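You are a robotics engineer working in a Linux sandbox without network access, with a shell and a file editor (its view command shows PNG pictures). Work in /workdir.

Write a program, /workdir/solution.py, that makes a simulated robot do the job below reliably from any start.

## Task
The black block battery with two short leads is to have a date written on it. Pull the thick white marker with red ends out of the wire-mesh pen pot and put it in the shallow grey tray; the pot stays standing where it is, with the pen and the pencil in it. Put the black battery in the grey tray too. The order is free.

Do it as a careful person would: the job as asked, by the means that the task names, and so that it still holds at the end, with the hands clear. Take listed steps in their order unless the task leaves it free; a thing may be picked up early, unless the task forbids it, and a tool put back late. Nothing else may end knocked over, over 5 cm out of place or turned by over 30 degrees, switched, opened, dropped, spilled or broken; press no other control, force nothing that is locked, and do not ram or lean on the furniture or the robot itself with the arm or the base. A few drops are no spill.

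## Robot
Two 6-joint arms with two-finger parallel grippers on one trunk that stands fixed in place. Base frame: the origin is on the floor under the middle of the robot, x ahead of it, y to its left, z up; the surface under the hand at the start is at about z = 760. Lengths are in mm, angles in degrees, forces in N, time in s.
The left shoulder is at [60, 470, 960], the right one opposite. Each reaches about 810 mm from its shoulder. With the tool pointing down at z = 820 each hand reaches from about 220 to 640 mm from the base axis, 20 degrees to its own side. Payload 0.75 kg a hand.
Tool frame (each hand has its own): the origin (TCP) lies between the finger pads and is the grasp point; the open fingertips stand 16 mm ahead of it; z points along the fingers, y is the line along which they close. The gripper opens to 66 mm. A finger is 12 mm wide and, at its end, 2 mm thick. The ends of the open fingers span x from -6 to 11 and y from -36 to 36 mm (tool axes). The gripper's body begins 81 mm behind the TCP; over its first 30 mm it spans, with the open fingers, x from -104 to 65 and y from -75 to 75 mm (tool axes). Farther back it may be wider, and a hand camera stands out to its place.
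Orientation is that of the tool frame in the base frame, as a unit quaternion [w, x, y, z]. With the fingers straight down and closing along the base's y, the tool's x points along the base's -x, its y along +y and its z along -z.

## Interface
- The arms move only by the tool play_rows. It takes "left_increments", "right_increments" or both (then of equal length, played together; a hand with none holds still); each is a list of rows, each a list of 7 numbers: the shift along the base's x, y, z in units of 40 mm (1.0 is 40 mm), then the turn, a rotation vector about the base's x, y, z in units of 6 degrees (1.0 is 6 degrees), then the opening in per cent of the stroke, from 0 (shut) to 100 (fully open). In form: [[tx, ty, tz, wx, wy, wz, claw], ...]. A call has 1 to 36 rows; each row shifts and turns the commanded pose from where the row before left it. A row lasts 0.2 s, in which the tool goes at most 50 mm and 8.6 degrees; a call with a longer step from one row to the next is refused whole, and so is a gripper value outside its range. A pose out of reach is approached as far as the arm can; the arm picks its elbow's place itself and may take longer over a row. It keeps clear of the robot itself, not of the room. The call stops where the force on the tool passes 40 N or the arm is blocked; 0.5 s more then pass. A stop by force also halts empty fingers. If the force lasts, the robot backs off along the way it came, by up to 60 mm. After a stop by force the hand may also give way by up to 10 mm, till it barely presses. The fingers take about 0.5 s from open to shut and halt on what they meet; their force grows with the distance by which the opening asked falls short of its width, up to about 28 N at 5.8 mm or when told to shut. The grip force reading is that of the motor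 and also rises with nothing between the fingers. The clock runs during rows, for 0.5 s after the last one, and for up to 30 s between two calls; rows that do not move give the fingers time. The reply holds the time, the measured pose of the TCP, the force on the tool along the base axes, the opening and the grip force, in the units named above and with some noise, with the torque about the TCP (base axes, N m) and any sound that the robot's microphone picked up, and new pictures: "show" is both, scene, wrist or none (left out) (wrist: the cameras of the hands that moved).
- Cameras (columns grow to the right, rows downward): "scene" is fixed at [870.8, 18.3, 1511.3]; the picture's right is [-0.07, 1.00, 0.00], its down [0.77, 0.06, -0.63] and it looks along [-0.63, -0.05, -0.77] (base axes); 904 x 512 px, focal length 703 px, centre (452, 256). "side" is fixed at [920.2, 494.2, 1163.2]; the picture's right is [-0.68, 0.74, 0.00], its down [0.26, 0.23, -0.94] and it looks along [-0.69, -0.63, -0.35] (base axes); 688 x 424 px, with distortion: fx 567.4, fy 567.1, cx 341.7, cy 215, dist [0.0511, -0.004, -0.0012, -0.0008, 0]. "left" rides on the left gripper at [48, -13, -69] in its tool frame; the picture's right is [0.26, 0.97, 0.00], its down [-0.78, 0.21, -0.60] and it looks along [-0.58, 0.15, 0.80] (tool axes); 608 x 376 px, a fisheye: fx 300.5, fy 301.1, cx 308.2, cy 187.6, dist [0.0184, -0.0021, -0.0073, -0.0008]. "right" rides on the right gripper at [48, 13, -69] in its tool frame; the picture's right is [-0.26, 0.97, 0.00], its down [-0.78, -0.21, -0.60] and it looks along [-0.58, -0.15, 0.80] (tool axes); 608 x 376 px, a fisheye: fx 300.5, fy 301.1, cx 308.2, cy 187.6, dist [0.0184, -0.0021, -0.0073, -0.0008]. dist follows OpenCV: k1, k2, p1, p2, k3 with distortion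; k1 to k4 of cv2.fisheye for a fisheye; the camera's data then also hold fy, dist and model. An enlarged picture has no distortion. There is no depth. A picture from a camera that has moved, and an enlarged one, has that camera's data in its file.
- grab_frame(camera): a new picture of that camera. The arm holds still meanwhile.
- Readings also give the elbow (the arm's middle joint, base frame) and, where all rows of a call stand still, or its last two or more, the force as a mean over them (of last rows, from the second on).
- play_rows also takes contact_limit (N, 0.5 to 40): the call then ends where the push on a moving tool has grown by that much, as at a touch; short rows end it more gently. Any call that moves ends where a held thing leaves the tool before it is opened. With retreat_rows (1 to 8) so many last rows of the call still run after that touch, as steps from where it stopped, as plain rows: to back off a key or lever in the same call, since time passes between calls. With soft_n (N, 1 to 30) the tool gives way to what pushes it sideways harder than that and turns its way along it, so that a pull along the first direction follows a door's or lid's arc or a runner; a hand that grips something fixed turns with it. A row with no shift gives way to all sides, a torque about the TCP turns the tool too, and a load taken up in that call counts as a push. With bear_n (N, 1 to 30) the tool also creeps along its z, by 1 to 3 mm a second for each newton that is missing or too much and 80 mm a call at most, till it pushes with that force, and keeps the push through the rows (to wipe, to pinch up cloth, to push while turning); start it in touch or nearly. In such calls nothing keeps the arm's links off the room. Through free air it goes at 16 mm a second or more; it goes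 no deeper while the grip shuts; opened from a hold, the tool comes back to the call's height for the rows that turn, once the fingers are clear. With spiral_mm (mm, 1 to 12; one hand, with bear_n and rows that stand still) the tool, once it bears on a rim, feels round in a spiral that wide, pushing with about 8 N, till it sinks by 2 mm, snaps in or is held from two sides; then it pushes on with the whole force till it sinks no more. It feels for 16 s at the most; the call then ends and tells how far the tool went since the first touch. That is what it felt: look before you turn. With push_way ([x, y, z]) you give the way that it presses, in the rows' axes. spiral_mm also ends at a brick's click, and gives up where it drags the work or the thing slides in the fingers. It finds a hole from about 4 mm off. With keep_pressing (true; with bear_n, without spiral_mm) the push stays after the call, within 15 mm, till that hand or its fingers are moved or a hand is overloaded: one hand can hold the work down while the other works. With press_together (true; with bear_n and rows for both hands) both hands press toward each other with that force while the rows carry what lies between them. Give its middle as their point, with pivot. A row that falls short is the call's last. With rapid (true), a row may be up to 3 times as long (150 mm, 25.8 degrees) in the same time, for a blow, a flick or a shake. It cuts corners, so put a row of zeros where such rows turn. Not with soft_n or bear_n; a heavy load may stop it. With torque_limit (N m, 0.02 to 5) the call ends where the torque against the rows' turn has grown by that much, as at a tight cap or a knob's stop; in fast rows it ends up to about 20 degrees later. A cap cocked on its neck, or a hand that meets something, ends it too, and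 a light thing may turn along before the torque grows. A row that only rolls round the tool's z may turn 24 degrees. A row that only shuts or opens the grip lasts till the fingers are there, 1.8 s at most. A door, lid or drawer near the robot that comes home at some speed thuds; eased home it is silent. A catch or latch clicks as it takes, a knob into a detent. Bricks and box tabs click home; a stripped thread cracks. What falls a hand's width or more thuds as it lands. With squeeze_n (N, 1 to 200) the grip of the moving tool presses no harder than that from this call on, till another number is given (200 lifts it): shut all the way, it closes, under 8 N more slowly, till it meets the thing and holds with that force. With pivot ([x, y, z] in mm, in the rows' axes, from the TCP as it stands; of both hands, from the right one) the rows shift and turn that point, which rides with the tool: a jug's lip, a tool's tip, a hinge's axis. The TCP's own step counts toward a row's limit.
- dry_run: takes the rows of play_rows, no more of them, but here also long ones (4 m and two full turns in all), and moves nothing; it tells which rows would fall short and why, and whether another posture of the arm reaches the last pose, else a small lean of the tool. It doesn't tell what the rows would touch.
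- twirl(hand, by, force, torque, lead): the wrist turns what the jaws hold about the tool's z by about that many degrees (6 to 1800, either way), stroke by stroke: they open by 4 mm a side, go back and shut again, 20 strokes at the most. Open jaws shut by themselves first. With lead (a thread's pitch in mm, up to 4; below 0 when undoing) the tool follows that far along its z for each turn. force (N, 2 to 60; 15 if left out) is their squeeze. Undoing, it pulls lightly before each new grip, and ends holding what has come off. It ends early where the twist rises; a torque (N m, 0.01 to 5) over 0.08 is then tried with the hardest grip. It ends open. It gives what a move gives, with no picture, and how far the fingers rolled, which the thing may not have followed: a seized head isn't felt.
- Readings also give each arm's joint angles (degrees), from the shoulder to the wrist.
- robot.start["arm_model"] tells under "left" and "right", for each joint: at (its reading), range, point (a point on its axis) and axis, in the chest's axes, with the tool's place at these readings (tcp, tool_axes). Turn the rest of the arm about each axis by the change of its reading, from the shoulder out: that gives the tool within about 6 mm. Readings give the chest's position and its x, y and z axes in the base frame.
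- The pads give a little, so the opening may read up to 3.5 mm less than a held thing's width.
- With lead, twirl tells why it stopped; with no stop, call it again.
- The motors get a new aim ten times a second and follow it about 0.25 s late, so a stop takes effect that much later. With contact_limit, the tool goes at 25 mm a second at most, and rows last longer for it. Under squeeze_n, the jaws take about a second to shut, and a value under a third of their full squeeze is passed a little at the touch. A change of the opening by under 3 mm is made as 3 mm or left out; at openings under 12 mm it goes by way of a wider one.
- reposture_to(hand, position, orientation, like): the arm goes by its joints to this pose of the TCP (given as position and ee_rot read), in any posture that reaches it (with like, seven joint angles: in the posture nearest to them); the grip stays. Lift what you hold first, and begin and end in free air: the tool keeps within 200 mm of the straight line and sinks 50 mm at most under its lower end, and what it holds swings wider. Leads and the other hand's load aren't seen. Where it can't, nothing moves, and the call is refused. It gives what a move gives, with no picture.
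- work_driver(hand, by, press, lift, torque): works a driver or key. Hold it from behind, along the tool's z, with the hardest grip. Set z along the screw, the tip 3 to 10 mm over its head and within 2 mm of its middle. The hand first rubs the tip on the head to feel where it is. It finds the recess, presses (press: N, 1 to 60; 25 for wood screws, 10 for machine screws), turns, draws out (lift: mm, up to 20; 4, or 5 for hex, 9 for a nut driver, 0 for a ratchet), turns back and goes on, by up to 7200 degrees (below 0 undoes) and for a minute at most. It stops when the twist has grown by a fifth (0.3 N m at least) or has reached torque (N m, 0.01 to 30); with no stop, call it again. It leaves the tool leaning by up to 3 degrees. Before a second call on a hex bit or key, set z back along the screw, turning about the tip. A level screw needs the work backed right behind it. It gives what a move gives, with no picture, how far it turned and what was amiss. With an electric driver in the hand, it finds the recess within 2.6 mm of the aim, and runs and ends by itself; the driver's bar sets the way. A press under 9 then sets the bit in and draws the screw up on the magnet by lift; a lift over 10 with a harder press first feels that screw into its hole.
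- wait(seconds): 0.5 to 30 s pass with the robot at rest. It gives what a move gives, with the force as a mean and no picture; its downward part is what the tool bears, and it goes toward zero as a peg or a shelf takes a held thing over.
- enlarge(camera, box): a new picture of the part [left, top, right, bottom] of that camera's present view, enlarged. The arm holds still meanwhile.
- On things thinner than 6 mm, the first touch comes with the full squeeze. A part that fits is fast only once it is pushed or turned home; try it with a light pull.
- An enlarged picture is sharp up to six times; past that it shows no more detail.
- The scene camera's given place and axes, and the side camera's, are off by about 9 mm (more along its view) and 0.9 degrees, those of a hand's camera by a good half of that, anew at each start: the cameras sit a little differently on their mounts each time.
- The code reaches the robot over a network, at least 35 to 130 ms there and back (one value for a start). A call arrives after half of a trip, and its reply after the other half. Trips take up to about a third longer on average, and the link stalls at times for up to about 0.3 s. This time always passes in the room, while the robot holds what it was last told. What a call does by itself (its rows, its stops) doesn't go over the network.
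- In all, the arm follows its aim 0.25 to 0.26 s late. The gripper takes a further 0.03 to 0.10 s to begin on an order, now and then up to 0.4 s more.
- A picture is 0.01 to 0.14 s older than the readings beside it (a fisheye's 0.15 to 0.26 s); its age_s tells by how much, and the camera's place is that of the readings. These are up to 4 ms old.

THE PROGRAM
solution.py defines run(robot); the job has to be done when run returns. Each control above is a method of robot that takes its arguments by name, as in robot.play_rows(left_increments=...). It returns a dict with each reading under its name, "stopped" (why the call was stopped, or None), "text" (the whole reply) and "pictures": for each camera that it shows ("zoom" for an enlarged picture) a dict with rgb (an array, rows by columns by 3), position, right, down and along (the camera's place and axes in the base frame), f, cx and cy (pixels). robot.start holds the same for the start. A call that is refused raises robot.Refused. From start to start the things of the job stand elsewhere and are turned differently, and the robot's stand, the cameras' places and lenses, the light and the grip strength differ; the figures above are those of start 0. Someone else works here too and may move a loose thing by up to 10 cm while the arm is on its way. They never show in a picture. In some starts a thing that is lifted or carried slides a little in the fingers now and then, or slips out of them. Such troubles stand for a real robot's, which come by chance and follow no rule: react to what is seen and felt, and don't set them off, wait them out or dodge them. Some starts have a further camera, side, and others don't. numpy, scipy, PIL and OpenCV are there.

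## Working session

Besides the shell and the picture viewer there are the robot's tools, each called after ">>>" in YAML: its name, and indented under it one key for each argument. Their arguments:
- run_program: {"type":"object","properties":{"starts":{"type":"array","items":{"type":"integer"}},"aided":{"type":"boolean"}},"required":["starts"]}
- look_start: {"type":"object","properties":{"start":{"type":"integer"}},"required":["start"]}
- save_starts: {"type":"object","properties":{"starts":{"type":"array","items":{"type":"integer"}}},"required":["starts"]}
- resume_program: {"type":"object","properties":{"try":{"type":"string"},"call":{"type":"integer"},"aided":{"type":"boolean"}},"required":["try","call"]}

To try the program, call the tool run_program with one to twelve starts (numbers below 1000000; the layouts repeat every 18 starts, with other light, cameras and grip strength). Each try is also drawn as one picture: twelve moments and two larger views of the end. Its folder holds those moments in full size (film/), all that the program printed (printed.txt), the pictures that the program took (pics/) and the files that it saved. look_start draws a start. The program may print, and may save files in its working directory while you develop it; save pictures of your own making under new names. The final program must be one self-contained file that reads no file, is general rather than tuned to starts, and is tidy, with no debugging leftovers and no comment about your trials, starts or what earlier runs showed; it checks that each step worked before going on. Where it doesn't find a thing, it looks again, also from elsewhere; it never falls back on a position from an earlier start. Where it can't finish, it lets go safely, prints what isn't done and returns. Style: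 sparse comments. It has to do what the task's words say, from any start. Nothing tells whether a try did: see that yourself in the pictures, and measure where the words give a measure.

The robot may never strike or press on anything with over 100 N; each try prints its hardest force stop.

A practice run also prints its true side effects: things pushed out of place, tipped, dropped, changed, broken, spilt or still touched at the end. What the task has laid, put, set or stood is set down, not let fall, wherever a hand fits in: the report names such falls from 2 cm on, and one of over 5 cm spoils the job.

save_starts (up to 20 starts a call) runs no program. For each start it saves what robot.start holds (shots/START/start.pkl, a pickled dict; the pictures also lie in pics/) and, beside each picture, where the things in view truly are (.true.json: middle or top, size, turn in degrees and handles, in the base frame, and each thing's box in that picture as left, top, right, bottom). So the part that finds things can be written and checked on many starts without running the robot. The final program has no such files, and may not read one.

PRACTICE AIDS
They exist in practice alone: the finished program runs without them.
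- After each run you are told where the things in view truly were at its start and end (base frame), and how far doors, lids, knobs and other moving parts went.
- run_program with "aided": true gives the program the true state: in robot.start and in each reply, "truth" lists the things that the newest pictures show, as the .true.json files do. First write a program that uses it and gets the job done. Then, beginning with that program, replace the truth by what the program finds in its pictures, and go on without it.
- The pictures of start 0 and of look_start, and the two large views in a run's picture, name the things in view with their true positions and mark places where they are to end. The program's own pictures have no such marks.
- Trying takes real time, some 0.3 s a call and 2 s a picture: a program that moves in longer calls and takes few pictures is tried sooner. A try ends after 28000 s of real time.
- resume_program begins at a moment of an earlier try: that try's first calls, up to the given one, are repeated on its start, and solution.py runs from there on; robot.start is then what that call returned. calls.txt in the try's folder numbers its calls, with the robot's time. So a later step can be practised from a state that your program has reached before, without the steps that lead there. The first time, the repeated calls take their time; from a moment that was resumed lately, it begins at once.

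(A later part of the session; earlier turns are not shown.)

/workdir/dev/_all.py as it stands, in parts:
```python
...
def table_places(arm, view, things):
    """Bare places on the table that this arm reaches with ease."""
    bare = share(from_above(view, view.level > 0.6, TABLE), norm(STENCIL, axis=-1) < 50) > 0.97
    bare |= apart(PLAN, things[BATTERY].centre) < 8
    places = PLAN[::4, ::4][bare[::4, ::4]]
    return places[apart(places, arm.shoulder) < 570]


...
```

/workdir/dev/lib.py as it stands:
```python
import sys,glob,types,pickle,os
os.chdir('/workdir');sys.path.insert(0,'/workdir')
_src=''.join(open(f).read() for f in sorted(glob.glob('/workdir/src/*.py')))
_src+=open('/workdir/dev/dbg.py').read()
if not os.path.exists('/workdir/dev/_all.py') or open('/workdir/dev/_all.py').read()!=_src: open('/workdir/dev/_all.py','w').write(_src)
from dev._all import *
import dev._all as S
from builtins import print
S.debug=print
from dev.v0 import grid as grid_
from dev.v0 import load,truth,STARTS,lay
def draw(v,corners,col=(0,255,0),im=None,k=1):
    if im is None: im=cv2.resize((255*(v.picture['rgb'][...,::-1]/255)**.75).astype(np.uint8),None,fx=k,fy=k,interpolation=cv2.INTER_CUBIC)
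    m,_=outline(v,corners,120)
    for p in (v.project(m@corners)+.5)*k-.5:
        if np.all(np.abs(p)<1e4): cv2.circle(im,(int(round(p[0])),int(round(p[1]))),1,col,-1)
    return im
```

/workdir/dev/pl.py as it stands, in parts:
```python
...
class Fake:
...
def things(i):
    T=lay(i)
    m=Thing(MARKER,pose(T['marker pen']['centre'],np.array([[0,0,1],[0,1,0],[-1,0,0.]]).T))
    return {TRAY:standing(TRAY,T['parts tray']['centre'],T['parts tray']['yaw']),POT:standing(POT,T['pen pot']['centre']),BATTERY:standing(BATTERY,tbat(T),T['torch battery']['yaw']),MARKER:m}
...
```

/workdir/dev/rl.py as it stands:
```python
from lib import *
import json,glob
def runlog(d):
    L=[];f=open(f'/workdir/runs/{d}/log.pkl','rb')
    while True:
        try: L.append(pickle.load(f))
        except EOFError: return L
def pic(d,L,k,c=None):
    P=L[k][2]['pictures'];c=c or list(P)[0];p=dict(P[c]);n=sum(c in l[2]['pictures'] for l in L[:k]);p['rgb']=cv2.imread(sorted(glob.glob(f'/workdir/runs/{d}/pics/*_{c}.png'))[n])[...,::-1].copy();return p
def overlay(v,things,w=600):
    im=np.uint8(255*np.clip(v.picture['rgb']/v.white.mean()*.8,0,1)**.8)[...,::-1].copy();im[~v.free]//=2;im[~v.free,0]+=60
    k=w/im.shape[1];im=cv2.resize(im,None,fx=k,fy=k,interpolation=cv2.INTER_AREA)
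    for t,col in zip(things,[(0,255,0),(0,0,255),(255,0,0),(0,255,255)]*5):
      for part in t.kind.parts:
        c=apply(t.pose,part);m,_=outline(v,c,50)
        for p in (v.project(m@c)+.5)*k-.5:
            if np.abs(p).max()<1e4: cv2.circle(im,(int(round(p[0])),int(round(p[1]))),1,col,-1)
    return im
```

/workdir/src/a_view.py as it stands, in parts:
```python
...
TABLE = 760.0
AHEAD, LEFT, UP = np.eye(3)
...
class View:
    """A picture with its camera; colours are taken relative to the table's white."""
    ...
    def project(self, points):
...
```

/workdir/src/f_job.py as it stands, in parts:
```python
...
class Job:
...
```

>>> run_program:
  starts: [16,12,14,69,87,76,36,95]
  aided: true

```text
start 16: the program ran to its end; ended at 97 s after 88 calls; force stops 0; side effects: none; picture: runs/015_start16/film.png
truly, at the start (base frame, mm): marker pen middle [522.0, 16.0, 831.0], turned 17.0 degrees; parts tray top [406.0, 203.0, 764.0], turned -132.0 degrees; torch battery middle [411.0, -168.0, 770.0], turned -174.0 degrees; pen middle [519.0, -28.0, 835.0], turned 92.0 degrees; pencil middle [548.0, -16.0, 849.0], turned 151.0 degrees; pen pot middle [520.0, 0.0, 809.0], turned -90.0 degrees; parts tray middle [406.0, 203.0, 772.0], turned -132.0 degrees; stylus middle [620.0, -301.0, 764.0], turned 75.0 degrees; treble knob middle [649.0, 152.0, 771.0], turned to 50.0 degrees (shut -135.0, open 135.0); bass knob middle [654.0, 133.0, 771.0], turned to -0.0 degrees (shut -135.0, open 135.0); volume knob middle [658.0, 114.0, 771.0], turned to 70.0 degrees (shut 0.0, open 270.0); torch reflector middle [711.0, -157.0, 777.0], turned -58.0 degrees; torch tail cap middle [670.0, 320.0, 844.0], turned -90.0 degrees; phone middle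 [701.0, 36.0, 764.0], turned -78.0 degrees; red clip jaw middle [730.0, -79.0, 767.0], turned to -0.0 degrees (shut 0.0, open 14.0)
truly, at the end (base frame, mm): marker pen middle [425.0, 216.0, 774.0], turned -137.0 degrees; parts tray top [405.0, 202.0, 764.0], turned -132.0 degrees; torch battery middle [411.0, -168.0, 770.0], turned -174.0 degrees; block battery middle [605.0, -479.0, 768.0], turned 82.0 degrees
truly, parts that move: treble knob turns from -135 (shut) to 135 (open) degrees: 50 at the start, 50 to 50 on the way, 50 at the end; bass knob turns from -135 (shut) to 135 (open) degrees: -0 at the start, -0 to -0 on the way, -0 at the end; volume knob turns from 0 (shut) to 270 (open) degrees: 70 at the start, 70 to 70 on the way, 70 at the end; red clip jaw turns from 0 (shut) to 14 (open) degrees: -0 at the start, -0 to -0 on the way, -0 at the end; small black clip jaw turns from 0 (shut) to 14 (open) degrees: -0 at the start, -0 to -0 on the way, -0 at the end
[6] Trying again: the battery is out of reach
[10] Trying again: the battery is out of reach
[14] Trying again: the battery is out of reach
[53] Trying again: the battery is out of reach
[58] Trying again: the battery is out of reach
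[63] Trying again: the battery is out of reach
[68] Trying again: the battery is out of reach
[73] Trying again: the battery is out of reach
[78] Trying again: the battery is out of reach
[83] Trying again: the battery is out of reach
[88] Trying again: the battery is out of reach
[88] Not done: the tray does not hold the battery.

start 12: the program ran to its end; ended at 165 s after 86 calls; force stops 0; side effects: none; picture: runs/015_start12/film.png
truly, at the start (base frame, mm): marker pen middle [472.0, 16.0, 831.0], turned 17.0 degrees; parts tray top [411.0, 194.0, 764.0], turned -92.0 degrees; torch battery middle [477.0, -130.0, 770.0], turned -4.0 degrees; pen middle [469.0, -28.0, 835.0], turned 92.0 degrees; pencil middle [498.0, -16.0, 849.0], turned 151.0 degrees; parts tray middle [411.0, 194.0, 772.0], turned -92.0 degrees; torch tail cap middle [620.0, 320.0, 844.0], turned -90.0 degrees; pocket torch switch middle [605.0, 320.0, 802.0], slid to -0.0 (shut 0.0, open 6.0); pen pot middle [470.0, 0.0, 809.0], turned -90.0 degrees; pocket torch middle [620.0, 320.0, 798.0], turned -90.0 degrees; treble knob middle [599.0, 152.0, 771.0], turned to 50.0 degrees (shut -135.0, open 135.0); bass knob middle [604.0, 133.0, 771.0], turned to -0.0 degrees (shut -135.0, open 135.0); volume knob middle [608.0, 114.0, 771.0], turned to 70.0 degrees (shut 0.0, open 270.0); amplifier middle [657.0, 145.0, 770.0], turned 102.0 degrees; amplifier power plug middle [713.0, 181.0, 770.0], turned 102.0 degrees; cell tester sliding contact middle [640.0, 495.0, 790.0], slid to 0.0 (shut 0.0, open 12.0)
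truly, at the end (base frame, mm): marker pen middle [375.0, 196.0, 773.0], turned -98.0 degrees; parts tray top [398.0, 201.0, 764.0], turned -91.0 degrees; torch battery middle [430.0, 193.0, 774.0], turned -2.0 degrees; sponge middle [420.0, 700.0, 776.0]; block battery middle [555.0, -479.0, 768.0], turned 82.0 degrees; stylus middle [570.0, -301.0, 764.0], turned 75.0 degrees; rechargeable cell middle [605.0, 592.0, 771.0], turned -91.0 degrees; cell tester sliding contact middle [640.0, 495.0, 790.0], slid to 0.0 (shut 0.0, open 12.0); rechargeable cell middle [605.0, 660.0, 771.0], turned -95.0 degrees; torch tail cap middle [620.0, 320.0, 844.0], turned -90.0 degrees; pocket torch switch middle [605.0, 320.0, 802.0], slid to -0.0 (shut 0.0, open 6.0); cell tray middle [635.0, 625.0, 767.0], turned -90.0 degrees; parts tray middle [398.0, 201.0, 772.0], turned -91.0 degrees; rechargeable cell middle [661.0, 592.0, 771.0], turned -83.0 degrees; cell tester middle [660.0, 455.0, 776.0], turned -90.0 degrees
truly, parts that move: pocket torch switch slides from 0 (shut) to 6 (open) mm: -0 at the start, -0 to -0 on the way, -0 at the end; treble knob turns from -135 (shut) to 135 (open) degrees: 50 at the start, 50 to 50 on the way, 50 at the end; bass knob turns from -135 (shut) to 135 (open) degrees: -0 at the start, -0 to -0 on the way, -0 at the end; volume knob turns from 0 (shut) to 270 (open) degrees: 70 at the start, 70 to 70 on the way, 70 at the end; cell tester sliding contact slides from 0 (shut) to 12 (open) mm: 0 at the start, 0 to 0 on the way, 0 at the end; red clip jaw turns from 0 (shut) to 14 (open) degrees: -0 at the start, -0 to -0 on the way, -0 at the end; phone power button slides from 0 (shut) to 0 (open) mm: -0 at the start, -0 to -0 on the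 way, -0 at the end; phone volume down button slides from 0 (shut) to 0 (open) mm: -0 at the start, -0 to -0 on the way, -0 at the end
[86] Both lie in the tray.

start 14: the program ran to its end; ended at 131 s after 64 calls; force stops 0; side effects: none; picture: runs/015_start14/film.png
truly, at the start (base frame, mm): marker pen middle [422.0, -83.0, 831.0], turned 17.0 degrees; parts tray top [410.0, 135.0, 764.0], turned -50.0 degrees; torch battery middle [390.0, -196.0, 770.0], turned -157.0 degrees; pen middle [419.0, -128.0, 835.0], turned 92.0 degrees; pencil middle [448.0, -116.0, 849.0], turned 151.0 degrees; pen pot middle [420.0, -100.0, 809.0], turned -90.0 degrees; parts tray middle [410.0, 135.0, 772.0], turned -50.0 degrees; torch tail cap middle [570.0, 220.0, 844.0], turned -90.0 degrees; pocket torch switch middle [555.0, 220.0, 802.0], slid to -0.0 (shut 0.0, open 6.0); treble knob middle [549.0, 52.0, 771.0], turned to 50.0 degrees (shut -135.0, open 135.0); bass knob middle [554.0, 33.0, 771.0], turned to -0.0 degrees (shut -135.0, open 135.0); pocket torch middle [570.0, 220.0, 798.0], turned -90.0 degrees; volume knob middle [558.0, 14.0, 771.0], turned to 70.0 degrees (shut 0.0, open 270.0); torch reflector middle [611.0, -257.0, 777.0], turned -58.0 degrees; stylus middle [520.0, -401.0, 764.0], turned 75.0 degrees; phone middle [601.0, -64.0, 764.0], turned -78.0 degrees
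truly, at the end (base frame, mm): marker pen middle [423.0, 141.0, 773.0], turned -44.0 degrees; parts tray top [396.0, 127.0, 764.0], turned -49.0 degrees; torch battery middle [412.0, 76.0, 774.0], turned -141.0 degrees; sponge middle [370.0, 600.0, 776.0]; rechargeable cell middle [555.0, 492.0, 771.0], turned -91.0 degrees; stylus middle [520.0, -401.0, 764.0], turned 75.0 degrees; block battery middle [505.0, -579.0, 768.0], turned 82.0 degrees; rechargeable cell middle [555.0, 560.0, 771.0], turned -95.0 degrees; cell tester sliding contact middle [590.0, 395.0, 790.0], slid to 0.0 (shut 0.0, open 12.0); cell tray middle [585.0, 525.0, 767.0], turned -90.0 degrees; rechargeable cell middle [611.0, 492.0, 771.0], turned -83.0 degrees; torch tail cap middle [570.0, 220.0, 844.0], turned -90.0 degrees; rechargeable cell middle [611.0, 560.0, 771.0], turned -87.0 degrees; circuit board middle [605.0, -495.0, 767.0], turned -84.0 degrees; cell tester middle [610.0, 355.0, 776.0], turned -90.0 degrees; pen middle [419.0, -128.0, 835.0], turned 92.0 degrees
truly, parts that move: pocket torch switch slides from 0 (shut) to 6 (open) mm: -0 at the start, -0 to -0 on the way, -0 at the end; treble knob turns from -135 (shut) to 135 (open) degrees: 50 at the start, 50 to 50 on the way, 50 at the end; bass knob turns from -135 (shut) to 135 (open) degrees: -0 at the start, -0 to -0 on the way, -0 at the end; volume knob turns from 0 (shut) to 270 (open) degrees: 70 at the start, 70 to 70 on the way, 70 at the end; cell tester sliding contact slides from 0 (shut) to 12 (open) mm: 0 at the start, 0 to 0 on the way, 0 at the end; red clip jaw turns from 0 (shut) to 14 (open) degrees: -0 at the start, -0 to -0 on the way, -0 at the end; phone power button slides from 0 (shut) to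 0 (open) mm: -0 at the start, -0 to -0 on the way, -0 at the end
[64] Both lie in the tray.

start 69: the program ran to its end; ended at 137 s after 68 calls; force stops 0; side effects: none; picture: runs/015_start69/film.png
truly, at the start (base frame, mm): marker pen middle [422.0, -83.0, 831.0], turned 17.0 degrees; parts tray top [390.0, 178.0, 764.0], turned -49.0 degrees; torch battery middle [329.0, -169.0, 770.0], turned 105.0 degrees; pen middle [419.0, -128.0, 835.0], turned 92.0 degrees; pencil middle [448.0, -116.0, 849.0], turned 151.0 degrees; parts tray middle [390.0, 178.0, 772.0], turned -49.0 degrees; pen pot middle [420.0, -100.0, 809.0], turned -90.0 degrees; torch tail cap middle [570.0, 220.0, 844.0], turned -90.0 degrees; pocket torch switch middle [555.0, 220.0, 802.0], slid to -0.0 (shut 0.0, open 6.0); treble knob middle [549.0, 52.0, 771.0], turned to 50.0 degrees (shut -135.0, open 135.0); bass knob middle [554.0, 33.0, 771.0], turned to -0.0 degrees (shut -135.0, open 135.0); pocket torch middle [570.0, 220.0, 798.0], turned -90.0 degrees; volume knob middle [558.0, 14.0, 771.0], turned to 70.0 degrees (shut 0.0, open 270.0); amplifier middle [607.0, 45.0, 770.0], turned 102.0 degrees; phone middle [601.0, -64.0, 764.0], turned -78.0 degrees; red clip jaw middle [630.0, -179.0, 767.0], turned to -0.0 degrees (shut 0.0, open 14.0)
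truly, at the end (base frame, mm): marker pen middle [413.0, 185.0, 774.0], turned -45.0 degrees; parts tray top [389.0, 166.0, 764.0], turned -51.0 degrees; torch battery middle [395.0, 138.0, 774.0], turned 45.0 degrees; sponge middle [370.0, 600.0, 776.0]; stylus middle [520.0, -401.0, 764.0], turned 75.0 degrees; block battery middle [505.0, -579.0, 768.0], turned 82.0 degrees; cell tray middle [585.0, 525.0, 767.0], turned -90.0 degrees; glass fuse middle [506.0, -660.0, 763.0], turned -75.0 degrees; cell tester sliding contact middle [590.0, 395.0, 790.0], slid to 0.0 (shut 0.0, open 12.0); rechargeable cell middle [611.0, 492.0, 771.0], turned -83.0 degrees; circuit board middle [605.0, -495.0, 767.0], turned -84.0 degrees; pen middle [419.0, -128.0, 835.0], turned 92.0 degrees; red probe middle [562.0, -616.0, 765.0], turned 90.0 degrees; pencil middle [448.0, -116.0, 849.0], turned 151.0 degrees; cell tester middle [610.0, 355.0, 776.0], turned -90.0 degrees; black probe middle [612.0, -616.0, 766.0], turned 90.0 degrees
truly, parts that move: pocket torch switch slides from 0 (shut) to 6 (open) mm: -0 at the start, -0 to -0 on the way, -0 at the end; treble knob turns from -135 (shut) to 135 (open) degrees: 50 at the start, 50 to 50 on the way, 50 at the end; bass knob turns from -135 (shut) to 135 (open) degrees: -0 at the start, -0 to -0 on the way, -0 at the end; volume knob turns from 0 (shut) to 270 (open) degrees: 70 at the start, 70 to 70 on the way, 70 at the end; red clip jaw turns from 0 (shut) to 14 (open) degrees: -0 at the start, -0 to -0 on the way, -0 at the end; cell tester sliding contact slides from 0 (shut) to 12 (open) mm: 0 at the start, 0 to 0 on the way, 0 at the end
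[68] Both lie in the tray.

start 87: the program ran to its end; ended at 176 s after 92 calls; force stops 0; side effects: none; picture: runs/015_start87/film.png
truly, at the start (base frame, mm): marker pen middle [422.0, -83.0, 831.0], turned 17.0 degrees; parts tray top [390.0, 178.0, 764.0], turned -48.0 degrees; torch battery middle [329.0, -168.0, 770.0], turned 105.0 degrees; pen middle [419.0, -128.0, 835.0], turned 92.0 degrees; pencil middle [448.0, -116.0, 849.0], turned 151.0 degrees; pen pot middle [420.0, -100.0, 809.0], turned -90.0 degrees; parts tray middle [390.0, 178.0, 772.0], turned -48.0 degrees; torch tail cap middle [570.0, 220.0, 844.0], turned -90.0 degrees; volume knob middle [558.0, 14.0, 771.0], turned to 70.0 degrees (shut 0.0, open 270.0); pocket torch switch middle [555.0, 220.0, 802.0], slid to -0.0 (shut 0.0, open 6.0); bass knob middle [554.0, 33.0, 771.0], turned to -0.0 degrees (shut -135.0, open 135.0); treble knob middle [549.0, 52.0, 771.0], turned to 50.0 degrees (shut -135.0, open 135.0); phone middle [601.0, -63.0, 764.0], turned -78.0 degrees; pocket torch middle [570.0, 220.0, 798.0], turned -90.0 degrees; red clip jaw middle [630.0, -178.0, 767.0], turned to -0.0 degrees (shut 0.0, open 14.0); red clip middle [629.0, -179.0, 764.0], turned 164.0 degrees
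truly, at the end (base frame, mm): marker pen middle [416.0, 196.0, 774.0], turned -40.0 degrees; parts tray top [391.0, 186.0, 764.0], turned -49.0 degrees; torch battery middle [385.0, 148.0, 774.0], turned -139.0 degrees; sponge middle [370.0, 600.0, 776.0]; rechargeable cell middle [555.0, 492.0, 771.0], turned -91.0 degrees; stylus middle [520.0, -400.0, 764.0], turned 75.0 degrees; block battery middle [505.0, -579.0, 768.0], turned 82.0 degrees; cell tray middle [585.0, 525.0, 767.0], turned -90.0 degrees; rechargeable cell middle [611.0, 560.0, 771.0], turned -87.0 degrees; rechargeable cell middle [611.0, 492.0, 771.0], turned -83.0 degrees; glass fuse middle [506.0, -660.0, 763.0], turned -75.0 degrees; circuit board middle [605.0, -495.0, 767.0], turned -84.0 degrees; pen middle [419.0, -128.0, 835.0], turned 92.0 degrees; red probe middle [562.0, -616.0, 765.0], turned 90.0 degrees; pencil middle [448.0, -116.0, 849.0], turned 151.0 degrees; cell tester middle [610.0, 355.0, 776.0], turned -90.0 degrees
truly, parts that move: volume knob turns from 0 (shut) to 270 (open) degrees: 70 at the start, 70 to 70 on the way, 70 at the end; pocket torch switch slides from 0 (shut) to 6 (open) mm: -0 at the start, -0 to -0 on the way, -0 at the end; bass knob turns from -135 (shut) to 135 (open) degrees: -0 at the start, -0 to -0 on the way, -0 at the end; treble knob turns from -135 (shut) to 135 (open) degrees: 50 at the start, 50 to 50 on the way, 50 at the end; red clip jaw turns from 0 (shut) to 14 (open) degrees: -0 at the start, -0 to -0 on the way, -0 at the end; cell tester sliding contact slides from 0 (shut) to 12 (open) mm: 0 at the start, 0 to 0 on the way, 0 at the end; phone power button slides from 0 (shut) to 0 (open) mm: -0 at the start, -0 to -0 on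 the way, -0 at the end
[92] Both lie in the tray.

start 76: the program ran to its end; ended at 152 s after 77 calls; force stops 0; side effects: none; picture: runs/015_start76/film.png
truly, at the start (base frame, mm): marker pen middle [422.0, -83.0, 831.0], turned 17.0 degrees; parts tray top [391.0, 143.0, 764.0], turned 167.0 degrees; torch battery middle [452.0, -188.0, 770.0], turned -140.0 degrees; pen middle [419.0, -128.0, 835.0], turned 92.0 degrees; pencil middle [448.0, -116.0, 849.0], turned 151.0 degrees; pen pot middle [420.0, -100.0, 809.0], turned -90.0 degrees; parts tray middle [391.0, 143.0, 772.0], turned 167.0 degrees; torch tail cap middle [570.0, 220.0, 844.0], turned -90.0 degrees; pocket torch switch middle [555.0, 220.0, 802.0], slid to -0.0 (shut 0.0, open 6.0); treble knob middle [549.0, 52.0, 771.0], turned to 50.0 degrees (shut -135.0, open 135.0); bass knob middle [554.0, 33.0, 771.0], turned to -0.0 degrees (shut -135.0, open 135.0); volume knob middle [558.0, 14.0, 771.0], turned to 70.0 degrees (shut 0.0, open 270.0); pocket torch middle [570.0, 220.0, 798.0], turned -90.0 degrees
truly, at the end (base frame, mm): marker pen middle [381.0, 100.0, 774.0], turned 171.0 degrees; parts tray top [389.0, 122.0, 764.0], turned 167.0 degrees; torch battery middle [373.0, 139.0, 774.0], turned -100.0 degrees; block battery middle [505.0, -579.0, 768.0], turned 82.0 degrees; stylus middle [520.0, -401.0, 764.0], turned 75.0 degrees; rechargeable cell middle [555.0, 560.0, 771.0], turned -95.0 degrees; rechargeable cell middle [555.0, 492.0, 771.0], turned -91.0 degrees; cell tray middle [585.0, 525.0, 767.0], turned -90.0 degrees; cell tester sliding contact middle [590.0, 395.0, 790.0], slid to 0.0 (shut 0.0, open 12.0); circuit board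 middle [605.0, -495.0, 767.0], turned -84.0 degrees; rechargeable cell middle [611.0, 560.0, 771.0], turned -87.0 degrees; red probe middle [562.0, -616.0, 765.0], turned 90.0 degrees; rechargeable cell middle [611.0, 492.0, 771.0], turned -83.0 degrees; pen middle [419.0, -128.0, 835.0], turned 92.0 degrees; pencil middle [448.0, -116.0, 849.0], turned 151.0 degrees; black probe middle [612.0, -616.0, 766.0], turned 90.0 degrees
truly, parts that move: pocket torch switch slides from 0 (shut) to 6 (open) mm: -0 at the start, -0 to -0 on the way, -0 at the end; treble knob turns from -135 (shut) to 135 (open) degrees: 50 at the start, 50 to 50 on the way, 50 at the end; bass knob turns from -135 (shut) to 135 (open) degrees: -0 at the start, -0 to -0 on the way, -0 at the end; volume knob turns from 0 (shut) to 270 (open) degrees: 70 at the start, 70 to 70 on the way, 70 at the end; cell tester sliding contact slides from 0 (shut) to 12 (open) mm: 0 at the start, 0 to 0 on the way, 0 at the end; red clip jaw turns from 0 (shut) to 14 (open) degrees: -0 at the start, -0 to -0 on the way, -0 at the end; phone power button slides from 0 (shut) to 0 (open) mm: -0 at the start, -0 to -0 on the way, -0 at the end; phone volume down button slides from 0 (shut) to 0 (open) mm: -0 at the start, -0 to -0 on the way, -0 at the end
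[77] Both lie in the tray.

start 36: the program ran to its end; ended at 181 s after 102 calls; force stops 0; side effects: none; picture: runs/015_start36/film.png
truly, at the start (base frame, mm): marker pen middle [472.0, -34.0, 831.0], turned 17.0 degrees; parts tray top [439.0, 168.0, 764.0], turned 7.0 degrees; torch battery middle [502.0, -193.0, 770.0], turned -14.0 degrees; pen middle [469.0, -78.0, 835.0], turned 92.0 degrees; pencil middle [498.0, -66.0, 849.0], turned 151.0 degrees; pen pot middle [470.0, -50.0, 809.0], turned -90.0 degrees; parts tray middle [439.0, 168.0, 772.0], turned 7.0 degrees; torch tail cap middle [620.0, 270.0, 844.0], turned -90.0 degrees; pocket torch switch middle [605.0, 270.0, 802.0], slid to -0.0 (shut 0.0, open 6.0); treble knob middle [599.0, 102.0, 771.0], turned to 50.0 degrees (shut -135.0, open 135.0); bass knob middle [604.0, 83.0, 771.0], turned to -0.0 degrees (shut -135.0, open 135.0); stylus middle [570.0, -351.0, 764.0], turned 75.0 degrees; volume knob middle [608.0, 64.0, 771.0], turned to 70.0 degrees (shut 0.0, open 270.0); torch reflector middle [661.0, -207.0, 777.0], turned -58.0 degrees; pocket torch middle [620.0, 270.0, 798.0], turned -90.0 degrees; phone middle [651.0, -14.0, 764.0], turned -78.0 degrees
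truly, at the end (base frame, mm): marker pen middle [429.0, 213.0, 773.0], turned 13.0 degrees; parts tray top [435.0, 176.0, 764.0], turned 5.0 degrees; torch battery middle [424.0, 163.0, 774.0], turned 96.0 degrees; sponge middle [420.0, 650.0, 776.0]; stylus middle [570.0, -351.0, 764.0], turned 75.0 degrees; rechargeable cell middle [605.0, 542.0, 771.0], turned -91.0 degrees; block battery middle [555.0, -529.0, 768.0], turned 82.0 degrees; rechargeable cell middle [605.0, 610.0, 771.0], turned -95.0 degrees; pen middle [469.0, -78.0, 835.0], turned 92.0 degrees; cell tester sliding contact middle [640.0, 445.0, 790.0], slid to 0.0 (shut 0.0, open 12.0); pencil middle [498.0, -66.0, 849.0], turned 151.0 degrees; cell tray middle [635.0, 575.0, 767.0], turned -90.0 degrees; rechargeable cell middle [661.0, 542.0, 771.0], turned -83.0 degrees
truly, parts that move: pocket torch switch slides from 0 (shut) to 6 (open) mm: -0 at the start, -0 to -0 on the way, -0 at the end; treble knob turns from -135 (shut) to 135 (open) degrees: 50 at the start, 50 to 50 on the way, 50 at the end; bass knob turns from -135 (shut) to 135 (open) degrees: -0 at the start, -0 to -0 on the way, -0 at the end; volume knob turns from 0 (shut) to 270 (open) degrees: 70 at the start, 70 to 70 on the way, 70 at the end; cell tester sliding contact slides from 0 (shut) to 12 (open) mm: 0 at the start, 0 to 0 on the way, 0 at the end; red clip jaw turns from 0 (shut) to 14 (open) degrees: -0 at the start, -0 to -0 on the way, -0 at the end
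[102] Both lie in the tray.

start 95: the program ran to its end; ended at 128 s after 70 calls; force stops 0; side effects: none; picture: runs/015_start95/film.png
truly, at the start (base frame, mm): marker pen middle [422.0, -83.0, 831.0], turned 17.0 degrees; parts tray top [331.0, 86.0, 764.0], turned 174.0 degrees; torch battery middle [446.0, -185.0, 770.0], turned -150.0 degrees; pen middle [419.0, -128.0, 835.0], turned 92.0 degrees; pencil middle [448.0, -116.0, 849.0], turned 151.0 degrees; parts tray middle [331.0, 86.0, 772.0], turned 174.0 degrees; pen pot middle [420.0, -100.0, 809.0], turned -90.0 degrees; torch tail cap middle [570.0, 220.0, 844.0], turned -90.0 degrees; treble knob middle [549.0, 52.0, 771.0], turned to 50.0 degrees (shut -135.0, open 135.0); pocket torch switch middle [555.0, 220.0, 802.0], slid to -0.0 (shut 0.0, open 6.0); bass knob middle [554.0, 33.0, 771.0], turned to -0.0 degrees (shut -135.0, open 135.0); volume knob middle [558.0, 14.0, 771.0], turned to 70.0 degrees (shut 0.0, open 270.0); pocket torch middle [570.0, 220.0, 798.0], turned -90.0 degrees
truly, at the end (base frame, mm): marker pen middle [324.0, 64.0, 774.0], turned 180.0 degrees; parts tray top [330.0, 79.0, 764.0], turned 173.0 degrees; torch battery middle [332.0, 103.0, 774.0], turned -159.0 degrees; sponge middle [370.0, 600.0, 776.0]; stylus middle [520.0, -401.0, 764.0], turned 75.0 degrees; block battery middle [505.0, -579.0, 768.0], turned 82.0 degrees; rechargeable cell middle [555.0, 492.0, 771.0], turned -91.0 degrees; glass fuse middle [506.0, -660.0, 763.0], turned -75.0 degrees; cell tray middle [585.0, 525.0, 767.0], turned -90.0 degrees; cell tester sliding contact middle [590.0, 395.0, 790.0], slid to 0.0 (shut 0.0, open 12.0); circuit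 board middle [605.0, -495.0, 767.0], turned -84.0 degrees; pen middle [419.0, -128.0, 835.0], turned 92.0 degrees; red probe middle [562.0, -616.0, 765.0], turned 90.0 degrees; pencil middle [448.0, -116.0, 849.0], turned 151.0 degrees; black probe middle [612.0, -616.0, 766.0], turned 90.0 degrees
truly, parts that move: treble knob turns from -135 (shut) to 135 (open) degrees: 50 at the start, 50 to 50 on the way, 50 at the end; pocket torch switch slides from 0 (shut) to 6 (open) mm: -0 at the start, -0 to -0 on the way, -0 at the end; bass knob turns from -135 (shut) to 135 (open) degrees: -0 at the start, -0 to -0 on the way, -0 at the end; volume knob turns from 0 (shut) to 270 (open) degrees: 70 at the start, 70 to 70 on the way, 70 at the end; cell tester sliding contact slides from 0 (shut) to 12 (open) mm: 0 at the start, 0 to 0 on the way, 0 at the end; red clip jaw turns from 0 (shut) to 14 (open) degrees: -0 at the start, -0 to -0 on the way, -0 at the end; phone power button slides from 0 (shut) to 0 (open) mm: -0 at the start, -0 to -0 on the way, -0 at the end
[70] Both lie in the tray.
```

```bash
cd /workdir/dev && cat > t1.py <<'E'
from rl import *
from pl import Fake,things
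d='015_start16';L=runlog(d)
k=[i for i,l in enumerate(L) if l[0]=='grab_frame'][0]
v=View(pic(d,L,k,'scene'))
J=Job(Fake(16));J.things=things(16)
im=v.picture['rgb'][...,::-1].copy()
im[v.level<=0.6]=(255,0,255)
for arm,col in zip(J.arms,[(0,200,0),(0,0,255)]):
    P=table_places(arm,v,J.things)
    for p in v.project(P+TABLE*UP): cv2.circle(im,(int(p[0]),int(p[1])),2 if arm.side=='left' else 1,col,-1)
cv2.imwrite('v/t.png',np.vstack([v.picture['rgb'][...,::-1],im]))
E
python t1.py; cd ..; grep -n "TRUE parts tray\|above\|goal\|touch\|!!" runs/015_start{12,14,76,69,87,36,95}/trace.txt | cut -c10-170
```

```text
start12/trace.txt:3:      TRUE parts tray [411. 194. 772.] yaw -92.0 tilt 0
start12/trace.txt:24:[13] touch 2.5 rise 4.7
start12/trace.txt:37:[18] goal [335. -13. 776.] [332. -18. 770.] z [-0. -0. -1.] 51.0
start12/trace.txt:45:[22] above -1.2
start12/trace.txt:70:[41] touch -2.2 rise -1.2
start12/trace.txt:83:[47] goal [437. 184. 783.] [438. 182. 774.] z [ 0.   -0.14 -0.99] 70.0
start12/trace.txt:91:[51] above 2.2
start12/trace.txt:93:      TRUE parts tray [409. 197. 772.] yaw -92.0 tilt 0
start12/trace.txt:96:      TRUE parts tray [407. 198. 772.] yaw -92.0 tilt 0
start12/trace.txt:136:[75] goal [389. 243. 786.] [384. 196. 774.] z [-0.05 -0.47 -0.88] 53.0
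start12/trace.txt:145:[79] above -0.9
start12/trace.txt:148:      TRUE parts tray [399. 200. 772.] yaw -91.0 tilt 0
start12/trace.txt:154:[86] !! Both lie in the tray.
start14/trace.txt:4:      TRUE parts tray [410. 135. 772.] yaw -50.0 tilt 0
start14/trace.txt:31:[19] touch -21.4 rise -18.0
start14/trace.txt:43:[24] goal [419.  87. 784.] [420.  86. 775.] z [ 0.49  0.24 -0.84] 12.0
start14/trace.txt:51:[28] above 1.2
start14/trace.txt:55:      TRUE parts tray [404. 129. 772.] yaw -50.0 tilt 0
start14/trace.txt:97:[53] goal [392. 174. 785.] [426. 142. 775.] z [ 0.2  -0.19 -0.96] 28.0
start14/trace.txt:105:[57] above -0.6
start14/trace.txt:108:      TRUE parts tray [398. 126. 772.] yaw -49.0 tilt 0
start14/trace.txt:112:      TRUE parts tray [396. 127. 772.] yaw -49.0 tilt 0
start14/trace.txt:117:[64] !! Both lie in the tray.
start76/trace.txt:4:      TRUE parts tray [391. 143. 772.] yaw 167.0 tilt 0
start76/trace.txt:31:[18] touch -1.0 rise 1.3
start76/trace.txt:45:[24] goal [368. 154. 781.] [369. 160. 775.] z [ 0.11  0.63 -0.77] 11.0
start76/trace.txt:53:[28] above 1.2
start76/trace.txt:55:      TRUE parts tray [395. 142. 772.] yaw 167.0 tilt 0
start76/trace.txt:58:      TRUE parts tray [390. 128. 772.] yaw 167.0 tilt 0
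start76/trace.txt:111:[64] goal [437.  92. 781.] [381.  99. 774.] z [-0.1   0.01 -0.99] 35.0
start76/trace.txt:121:[69] above -0.4
start76/trace.txt:123:      TRUE parts tray [389. 122. 772.] yaw 167.0 tilt 0
start76/trace.txt:130:[77] !! Both lie in the tray.
start69/trace.txt:3:      TRUE parts tray [390. 178. 772.] yaw -49.0 tilt 0
start69/trace.txt:28:[20] touch -0.6 rise 0.1
start69/trace.txt:41:[26] goal [396. 126. 781.] [400. 130. 774.] z [ 0.35  0.4  -0.85] 4.0
start69/trace.txt:49:[30] above 2.0
start69/trace.txt:50:      TRUE parts tray [392. 176. 772.] yaw -48.0 tilt 0
start69/trace.txt:53:      TRUE parts tray [388. 167. 772.] yaw -51.0 tilt 0
start69/trace.txt:98:[57] goal [366. 228. 785.] [399. 194. 775.] z [ 0.19 -0.2  -0.96] 16.0
start69/trace.txt:107:[61] above -2.9
start69/trace.txt:113:[68] !! Both lie in the tray.
start87/trace.txt:4:      TRUE parts tray [390. 178. 772.] yaw -48.0 tilt 0
start87/trace.txt:26:[18] touch 1.9 rise 2.4
start87/trace.txt:40:[24] goal [301. -32. 777.] [300. -34. 770.] z [-0.07 -0.27 -0.96] 32.0
start87/trace.txt:50:[29] above 1.8
start87/trace.txt:73:[45] touch -3.8 rise 0.8
start87/trace.txt:86:[51] goal [384. 157. 782.] [382. 156. 774.] z [-0.21 -0.18 -0.96] 87.0
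start87/trace.txt:96:[56] above 10.1
start87/trace.txt:139:[81] goal [371. 228. 785.] [409. 195. 775.] z [ 0.13 -0.11 -0.98] 34.0
start87/trace.txt:148:[85] above 0.6
start87/trace.txt:151:      TRUE parts tray [392. 185. 772.] yaw -49.0 tilt 0
start87/trace.txt:157:[92] !! Both lie in the tray.
start36/trace.txt:4:      TRUE parts tray [439. 168. 772.] yaw 7.0 tilt 0
start36/trace.txt:27:[19] touch -0.2 rise -0.3
start36/trace.txt:40:[24] goal [287.  16. 776.] [284.  14. 770.] z [-0. -0. -1.] 49.0
start36/trace.txt:48:[28] above 0.7
start36/trace.txt:71:[47] touch 0.9 rise 2.9
start36/trace.txt:85:[53] goal [440. 152. 780.] [440. 152. 774.] z [ 0. -0. -1.] 34.0
start36/trace.txt:95:[58] above 13.4
start36/trace.txt:141:[89] goal [380. 193. 784.] [431. 206. 773.] z [ 0.3   0.07 -0.95] 48.0
start36/trace.txt:149:[93] above 0.5
start36/trace.txt:152:      TRUE parts tray [436. 174. 772.] yaw 6.0 tilt 0
start36/trace.txt:155:      TRUE parts tray [435. 176. 772.] yaw 5.0 tilt 0
start36/trace.txt:161:[102] !! Both lie in the tray.
start95/trace.txt:3:      TRUE parts tray [331.  86. 772.] yaw 174.0 tilt 0
start95/trace.txt:25:[17] touch 7.0 rise 8.3
start95/trace.txt:40:[24] goal [346. 116. 788.] [350. 120. 775.] z [ 0.43  0.33 -0.84] 28.0
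start95/trace.txt:50:[29] above 3.8
start95/trace.txt:93:[54] goal [373.  63. 785.] [325.  63. 775.] z [-0.28 -0.   -0.96] 36.0
start95/trace.txt:102:[58] above -8.0
start95/trace.txt:105:      TRUE parts tray [331.  78. 772.] yaw 173.0 tilt 0
start95/trace.txt:114:[70] !! Both lie in the tray.
```

View /workdir/v/t.png

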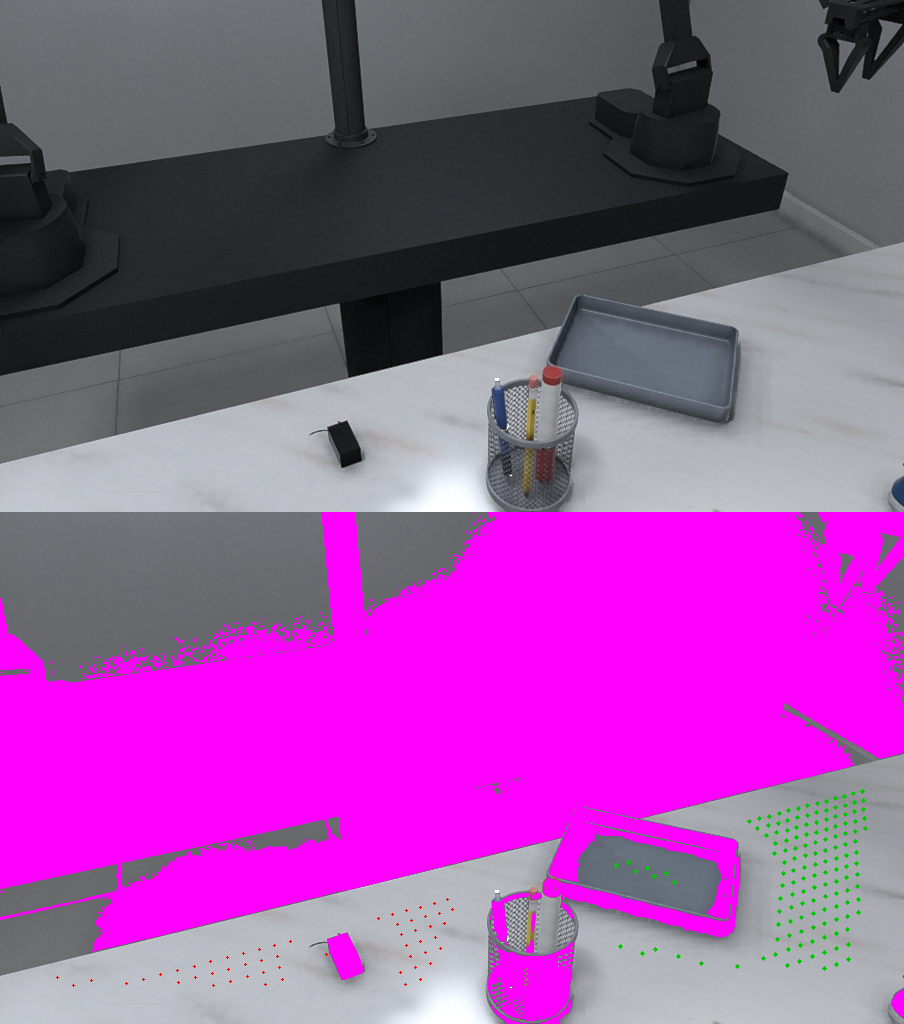

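```bash
cd /workdir; sed -n '45,60p;111,126p' runs/015_start76/trace.txt | cut -c1-150; echo; sed -n '22,34p;43,58p;97,113p' runs/015_start14/trace.txt | cut -c1-150; echo; sed -n '85,100p' runs/015_start36/trace.txt | cut -c1-150
```

```text
[24] goal [368. 154. 781.] [369. 160. 775.] z [ 0.11  0.63 -0.77] 11.0
      TRUE torch battery [374. 156. 815.] yaw -99.0 tilt 2
   [25] t49.0 right at [365.6 154.9 822.1] err [-2.5  1.1 -0.5] [ 0.1  0.2 -0. ] F [-14.3, -24.1, 3.6] w 21.2 sl 11.0 
      TRUE torch battery [375. 154. 800.] yaw -99.0 tilt 2
   [26] t50.2 right at [367.2 153.6 807.6] err [-0.9 -0.2  1. ] [-0.3 -0.2  0. ] F [-10.4, -17.5, 4.9] w 21.2 sl 11.0 
      TRUE torch battery [377. 157. 775.] yaw -99.0 tilt 1
   [27] t53.8 right at [368.8 155.7 782.1] err [  1.6   2.1 -25.5] [ 0.8 -0.4 -0.1] F [-6.8, -12.3, 8.3] w 20.8 sl 11.0 
   [28] t57.3 right at [369.8 157.  781.8] err [ 1.   1.3 -0.3] [ 0.6 -0.1 -0. ] F [-10.7, -18.9, 10.4] w 20.8 sl 11.0 
[28] above 1.2
      TRUE torch battery [380. 158. 774.] yaw -100.0 tilt 0
      TRUE parts tray [395. 142. 772.] yaw 167.0 tilt 0
   [29] t58.5 right at [369.  156.9 781.3] err [-0.8 -0.1 -8.5] [-0.1 -0.   0.3] F [3.0, 6.0, 1.4] w 34.0 sl 11.0 
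      TRUE torch battery [375. 144. 774.] yaw -100.0 tilt 0
      TRUE parts tray [390. 128. 772.] yaw 167.0 tilt 0
   [30] t60.5 right at [361.6 122.5 838.4] err [ -1.7  -3.3 -27.2] [-2.4  1.3  0. ] F [13.6, 22.5, -8.0] w 34.0 sl 29.0 
[30] travel right [362. 122. 838.] [ 310. -470. 1030.] 667.0 ([[256.0, -14.0, 934.0]], 0)
[64] goal [437.  92. 781.] [381.  99. 774.] z [-0.1   0.01 -0.99] 35.0
      TRUE marker pen [389.  99. 815.] yaw 171.0 tilt 117
   [65] t133.4 left at [442.   91.5 826.6] err [ 5.4 -1.   3.7] [-0.2 -1.   0.4] F [3.6, -3.4, 5.3] w 15.2 sl 30.0 
      TRUE marker pen [383. 100. 810.] yaw 171.0 tilt 117
   [66] t134.4 left at [436.6  92.9 820.5] err [-0.   0.4 -2.4] [0.1 0.  0.3] F [5.2, -2.9, 4.8] w 15.2 sl 32.0 
      TRUE marker pen [383. 100. 798.] yaw 171.0 tilt 117
   [67] t135.6 left at [435.9  92.3 808.7] err [-0.7 -0.2  1.8] [-0.3 -0.1  0. ] F [4.3, -2.3, 4.5] w 15.2 sl 34.0 
      TRUE marker pen [382.  99. 775.] yaw 170.0 tilt 117
   [68] t139.1 left at [435.8  91.8 780.7] err [ -0.1  -0.5 -28. ] [-0.1  0.2  0.1] F [1.1, -1.3, 9.1] w 15.2 sl 36.0 
   [69] t142.7 left at [435.9  91.7 780.5] err [ 0.1 -0.1 -0.2] [0. 0. 0.] F [-3.7, 2.6, 9.2] w 15.2 sl 35.0 
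[69] above -0.4
      TRUE torch battery [374. 139. 774.] yaw -100.0 tilt 0
      TRUE parts tray [389. 122. 772.] yaw 167.0 tilt 0
   [70] t143.9 left at [435.6  93.1 781.1] err [-0.3  1.4 -7.4] [ 0.2  0.1 -0. ] F [-5.6, 5.2, 2.5] w 31.2 sl 36.0 
   [71] t145.9 left at [435.1  94.1 849. ] err [ -5.4   1.4 -22. ] [ 1.6  2.1 -0.3] F [-1.3, 0.3, -8.9] w 31.2 sl 21.0 
[71] travel left [435.  94. 849.] [ 301.  535. 1030.] 495.0 ([[368.0, 314.0, 940.0]], 0)

[13] track battery(389,-190,780 yaw23 el-0 s0.71) [-2.  -0.  10.4] [-0.   0.3 -0.2]
[13] miss [ 3.3  1.4 -9.3]
   [14] t29.1 right at [ 379.2 -193.7  778.2] err [ -2.7  -1.4 -13. ] [-0.7  1.4  0.4] F [3.0, 2.0, -9.1] w 48.0 sl 17.0 
   [15] t30.1 right at [ 382.5 -194.2  789.8] err [ 0.6 -1.9 -1.4] [-0.8  0.2 -0.2] F [0.5, -0.5, -9.5] w 48.0 sl 20.0 
[16] track battery(388,-190,773 yaw23 el-0 s0.68) [-0.7 -0.   3. ] [-0.1  0.2 -0. ]
[16] miss [ 1.6 -1.5 -4. ]
   [17] t34.5 right at [ 388.4 -189.4  776.8] err [  5.7   4.6 -10.4] [ 1.6 -2.2 -0.5] F [-1.1, 0.2, 5.5] w 48.0 sl 19.0 
   [18] t38.1 right at [ 388.  -189.1  758.9] err [ -0.4   0.3 -17.9] [ 0.1 -0.1  0.1] F [-3.6, -3.1, 9.0] w 47.6 sl 19.0 
   [19] t41.7 right at [ 388.1 -188.9  758.9] err [0.1 0.2 0. ] [ 0.1  0.  -0.1] F [-4.6, -4.4, 9.0] w 47.6 sl 19.0 
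[19] touch -21.4 rise -18.0
      TRUE torch battery [ 388. -193.  773.] yaw -159.0 tilt 8
   [20] t43.1 right at [ 387.7 -189.1  779.3] err [-0.4 -0.2 -1. ] [-0.   0.2 -0. ] F [-2.9, -5.2, 7.3] w 21.1 sl 19.0 
[20] width 21.1
[24] goal [419.  87. 784.] [420.  86. 775.] z [ 0.49  0.24 -0.84] 12.0
      TRUE torch battery [421.  80. 818.] yaw -143.0 tilt 8
   [25] t51.6 right at [418.6  86.6 825.8] err [-0.6 -0.8 -0.3] [ 0.1  0.4 -0.2] F [-13.4, -25.0, 1.7] w 21.1 sl 12.0 
      TRUE torch battery [422.  81. 803.] yaw -142.0 tilt 9
   [26] t52.8 right at [419.2  86.7 810.8] err [-0.  -0.7  0.7] [-0.5  0.1  0.3] F [-7.0, -13.5, 5.0] w 21.1 sl 11.0 
      TRUE torch battery [424.  83. 777.] yaw -142.0 tilt 9
   [27] t56.4 right at [422.   88.9 785.3] err [  2.8   2.2 -25.5] [ 0.7 -0.6  0.1] F [-3.9, -8.5, 7.2] w 21.1 sl 11.0 
   [28] t60.0 right at [422.2  89.2 785.3] err [0.2 0.3 0. ] [ 0.1 -0.1 -0.1] F [-8.2, -15.1, 7.9] w 21.1 sl 11.0 
[28] above 1.2
      TRUE torch battery [425.  84. 774.] yaw -142.0 tilt 0
   [29] t61.2 right at [422.7  88.9 785.5] err [ 0.5 -0.3 -7.8] [ 0.1 -0.1 -0.1] F [7.7, 13.4, 2.3] w 34.7 sl 11.0 
      TRUE torch battery [419.  77. 774.] yaw -142.0 tilt 0
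      TRUE parts tray [404. 129. 772.] yaw -50.0 tilt 0
   [30] t63.2 right at [398.8  73.5 847.5] err [ -0.6  -3.7 -24.1] [-1.9  1.2 -0.1] F [11.8, 23.7, -6.2] w 34.7 sl 26.0 
[30] travel right [399.  74. 847.] [ 310. -470. 1030.] 635.0 ([[274.0, -38.0, 939.0]], 360)
   [31] t68.2 right at [ 287.1 -163.4  988.5] err [-22.9 306.7 -41.4] [-11.5 -12.9 106.3] F [6.9, 12.8, -0.7] w 34.7 sl 71.0 
[53] goal [392. 174. 785.] [426. 142. 775.] z [ 0.2  -0.19 -0.96] 28.0
      TRUE marker pen [429. 143. 811.] yaw -45.0 tilt 129
   [54] t114.1 left at [392.4 175.2 827.5] err [0.7 1.2 0.4] [ 0.1 -0.1 -0.3] F [1.7, 0.3, 5.9] w 15.6 sl 41.0 
      TRUE marker pen [429. 142. 795.] yaw -44.0 tilt 130
   [55] t115.5 left at [392.3 173.4 811.6] err [ 0.6 -0.6  0.5] [-0.1 -0.1  0.2] F [2.9, -2.2, 7.3] w 15.6 sl 36.0 
      TRUE marker pen [429. 141. 774.] yaw -44.0 tilt 130
   [56] t119.1 left at [392.6 173.2 784.6] err [  0.3  -0.2 -27. ] [ 0.  -0.2  0.1] F [1.7, -0.6, 9.7] w 15.6 sl 27.0 
   [57] t122.7 left at [392.7 173.1 784.5] err [ 0.1 -0.1 -0.1] [-0.1 -0.1 -0. ] F [-0.4, 1.6, 8.3] w 15.6 sl 26.0 
[57] above -0.6
      TRUE marker pen [425. 140. 773.] yaw -44.0 tilt 144
      TRUE torch battery [414.  74. 774.] yaw -141.0 tilt 0
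      TRUE parts tray [398. 126. 772.] yaw -49.0 tilt 0
   [58] t123.9 left at [391.1 174.4 784.5] err [-1.6  1.3 -8. ] [0.3 0.6 0.1] F [0.6, 2.8, -1.1] w 30.4 sl 28.0 
      TRUE marker pen [423. 141. 773.] yaw -44.0 tilt 144
      TRUE torch battery [412.  76. 774.] yaw -141.0 tilt 0
      TRUE parts tray [396. 127. 772.] yaw -49.0 tilt 0
   [59] t125.9 left at [377.2 185.4 860.8] err [ -4.9   2.5 -12.8] [ 1.6  1.6 -0.4] F [0.2, 0.6, -9.7] w 30.4 sl 56.0 

[53] goal [440. 152. 780.] [440. 152. 774.] z [ 0. -0. -1.] 34.0
      TRUE torch battery [430. 157. 800.] yaw 98.0 tilt 7
   [54] t95.2 left at [441.1 153.7 818.2] err [ 1.5  2.1 -4.3] [0.1 0.4 0.2] F [8.1, -7.2, 1.1] w 20.9 sl 34.0 
      TRUE torch battery [430. 153. 795.] yaw 98.0 tilt 8
   [55] t96.4 left at [440.7 149.7 813.4] err [ 1.1 -1.9  6.9] [-0.7 -0.8  0.1] F [3.8, -1.9, 4.7] w 20.9 sl 34.0 
      TRUE torch battery [428. 155. 787.] yaw 98.0 tilt 7
   [56] t97.4 left at [438.6 151.8 805.3] err [-1.   0.2 -1.2] [ 0.  -0.2 -0.1] F [-5.7, 5.3, 3.2] w 20.9 sl 34.0 
      TRUE torch battery [429. 154. 775.] yaw 97.0 tilt 7
   [57] t101.0 left at [440.1 150.7 793.9] err [  1.5  -1.1 -11.4] [-0.1 -0.3 -0. ] F [-2.8, 2.8, 7.9] w 20.9 sl 34.0 
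   [58] t104.6 left at [440.1 150.6 793.9] err [ 0.  -0.1  0. ] [0. 0. 0.] F [3.1, -3.0, 9.6] w 20.9 sl 34.0 
[58] above 13.4
      TRUE torch battery [429. 156. 774.] yaw 97.0 tilt 0
   [59] t105.8 left at [437.1 152.9 793.7] err [-3.   2.3 -8.2] [0.6 0.9 0. ] F [-5.3, 5.5, 0.3] w 34.9 sl 34.0 
   [60] t107.8 left at [434.  154.4 866.5] err [ -3.4   1.9 -17.2] [1.4 1.6 0.1] F [-0.6, -0.5, -8.9] w 34.9 sl 34.0 
[60] travel left [434. 154. 867.] [ 302.  535. 1030.] 435.0 ([[368.0, 345.0, 948.0]], 0)
   [61] t111.9 left at [ 309.7  529.1 1046.9] err [ 8.1 -5.8 16.8] [-3.2  3.7  0.1] F [0.9, -0.4, -7.6] w 34.9 sl 68.0 
```

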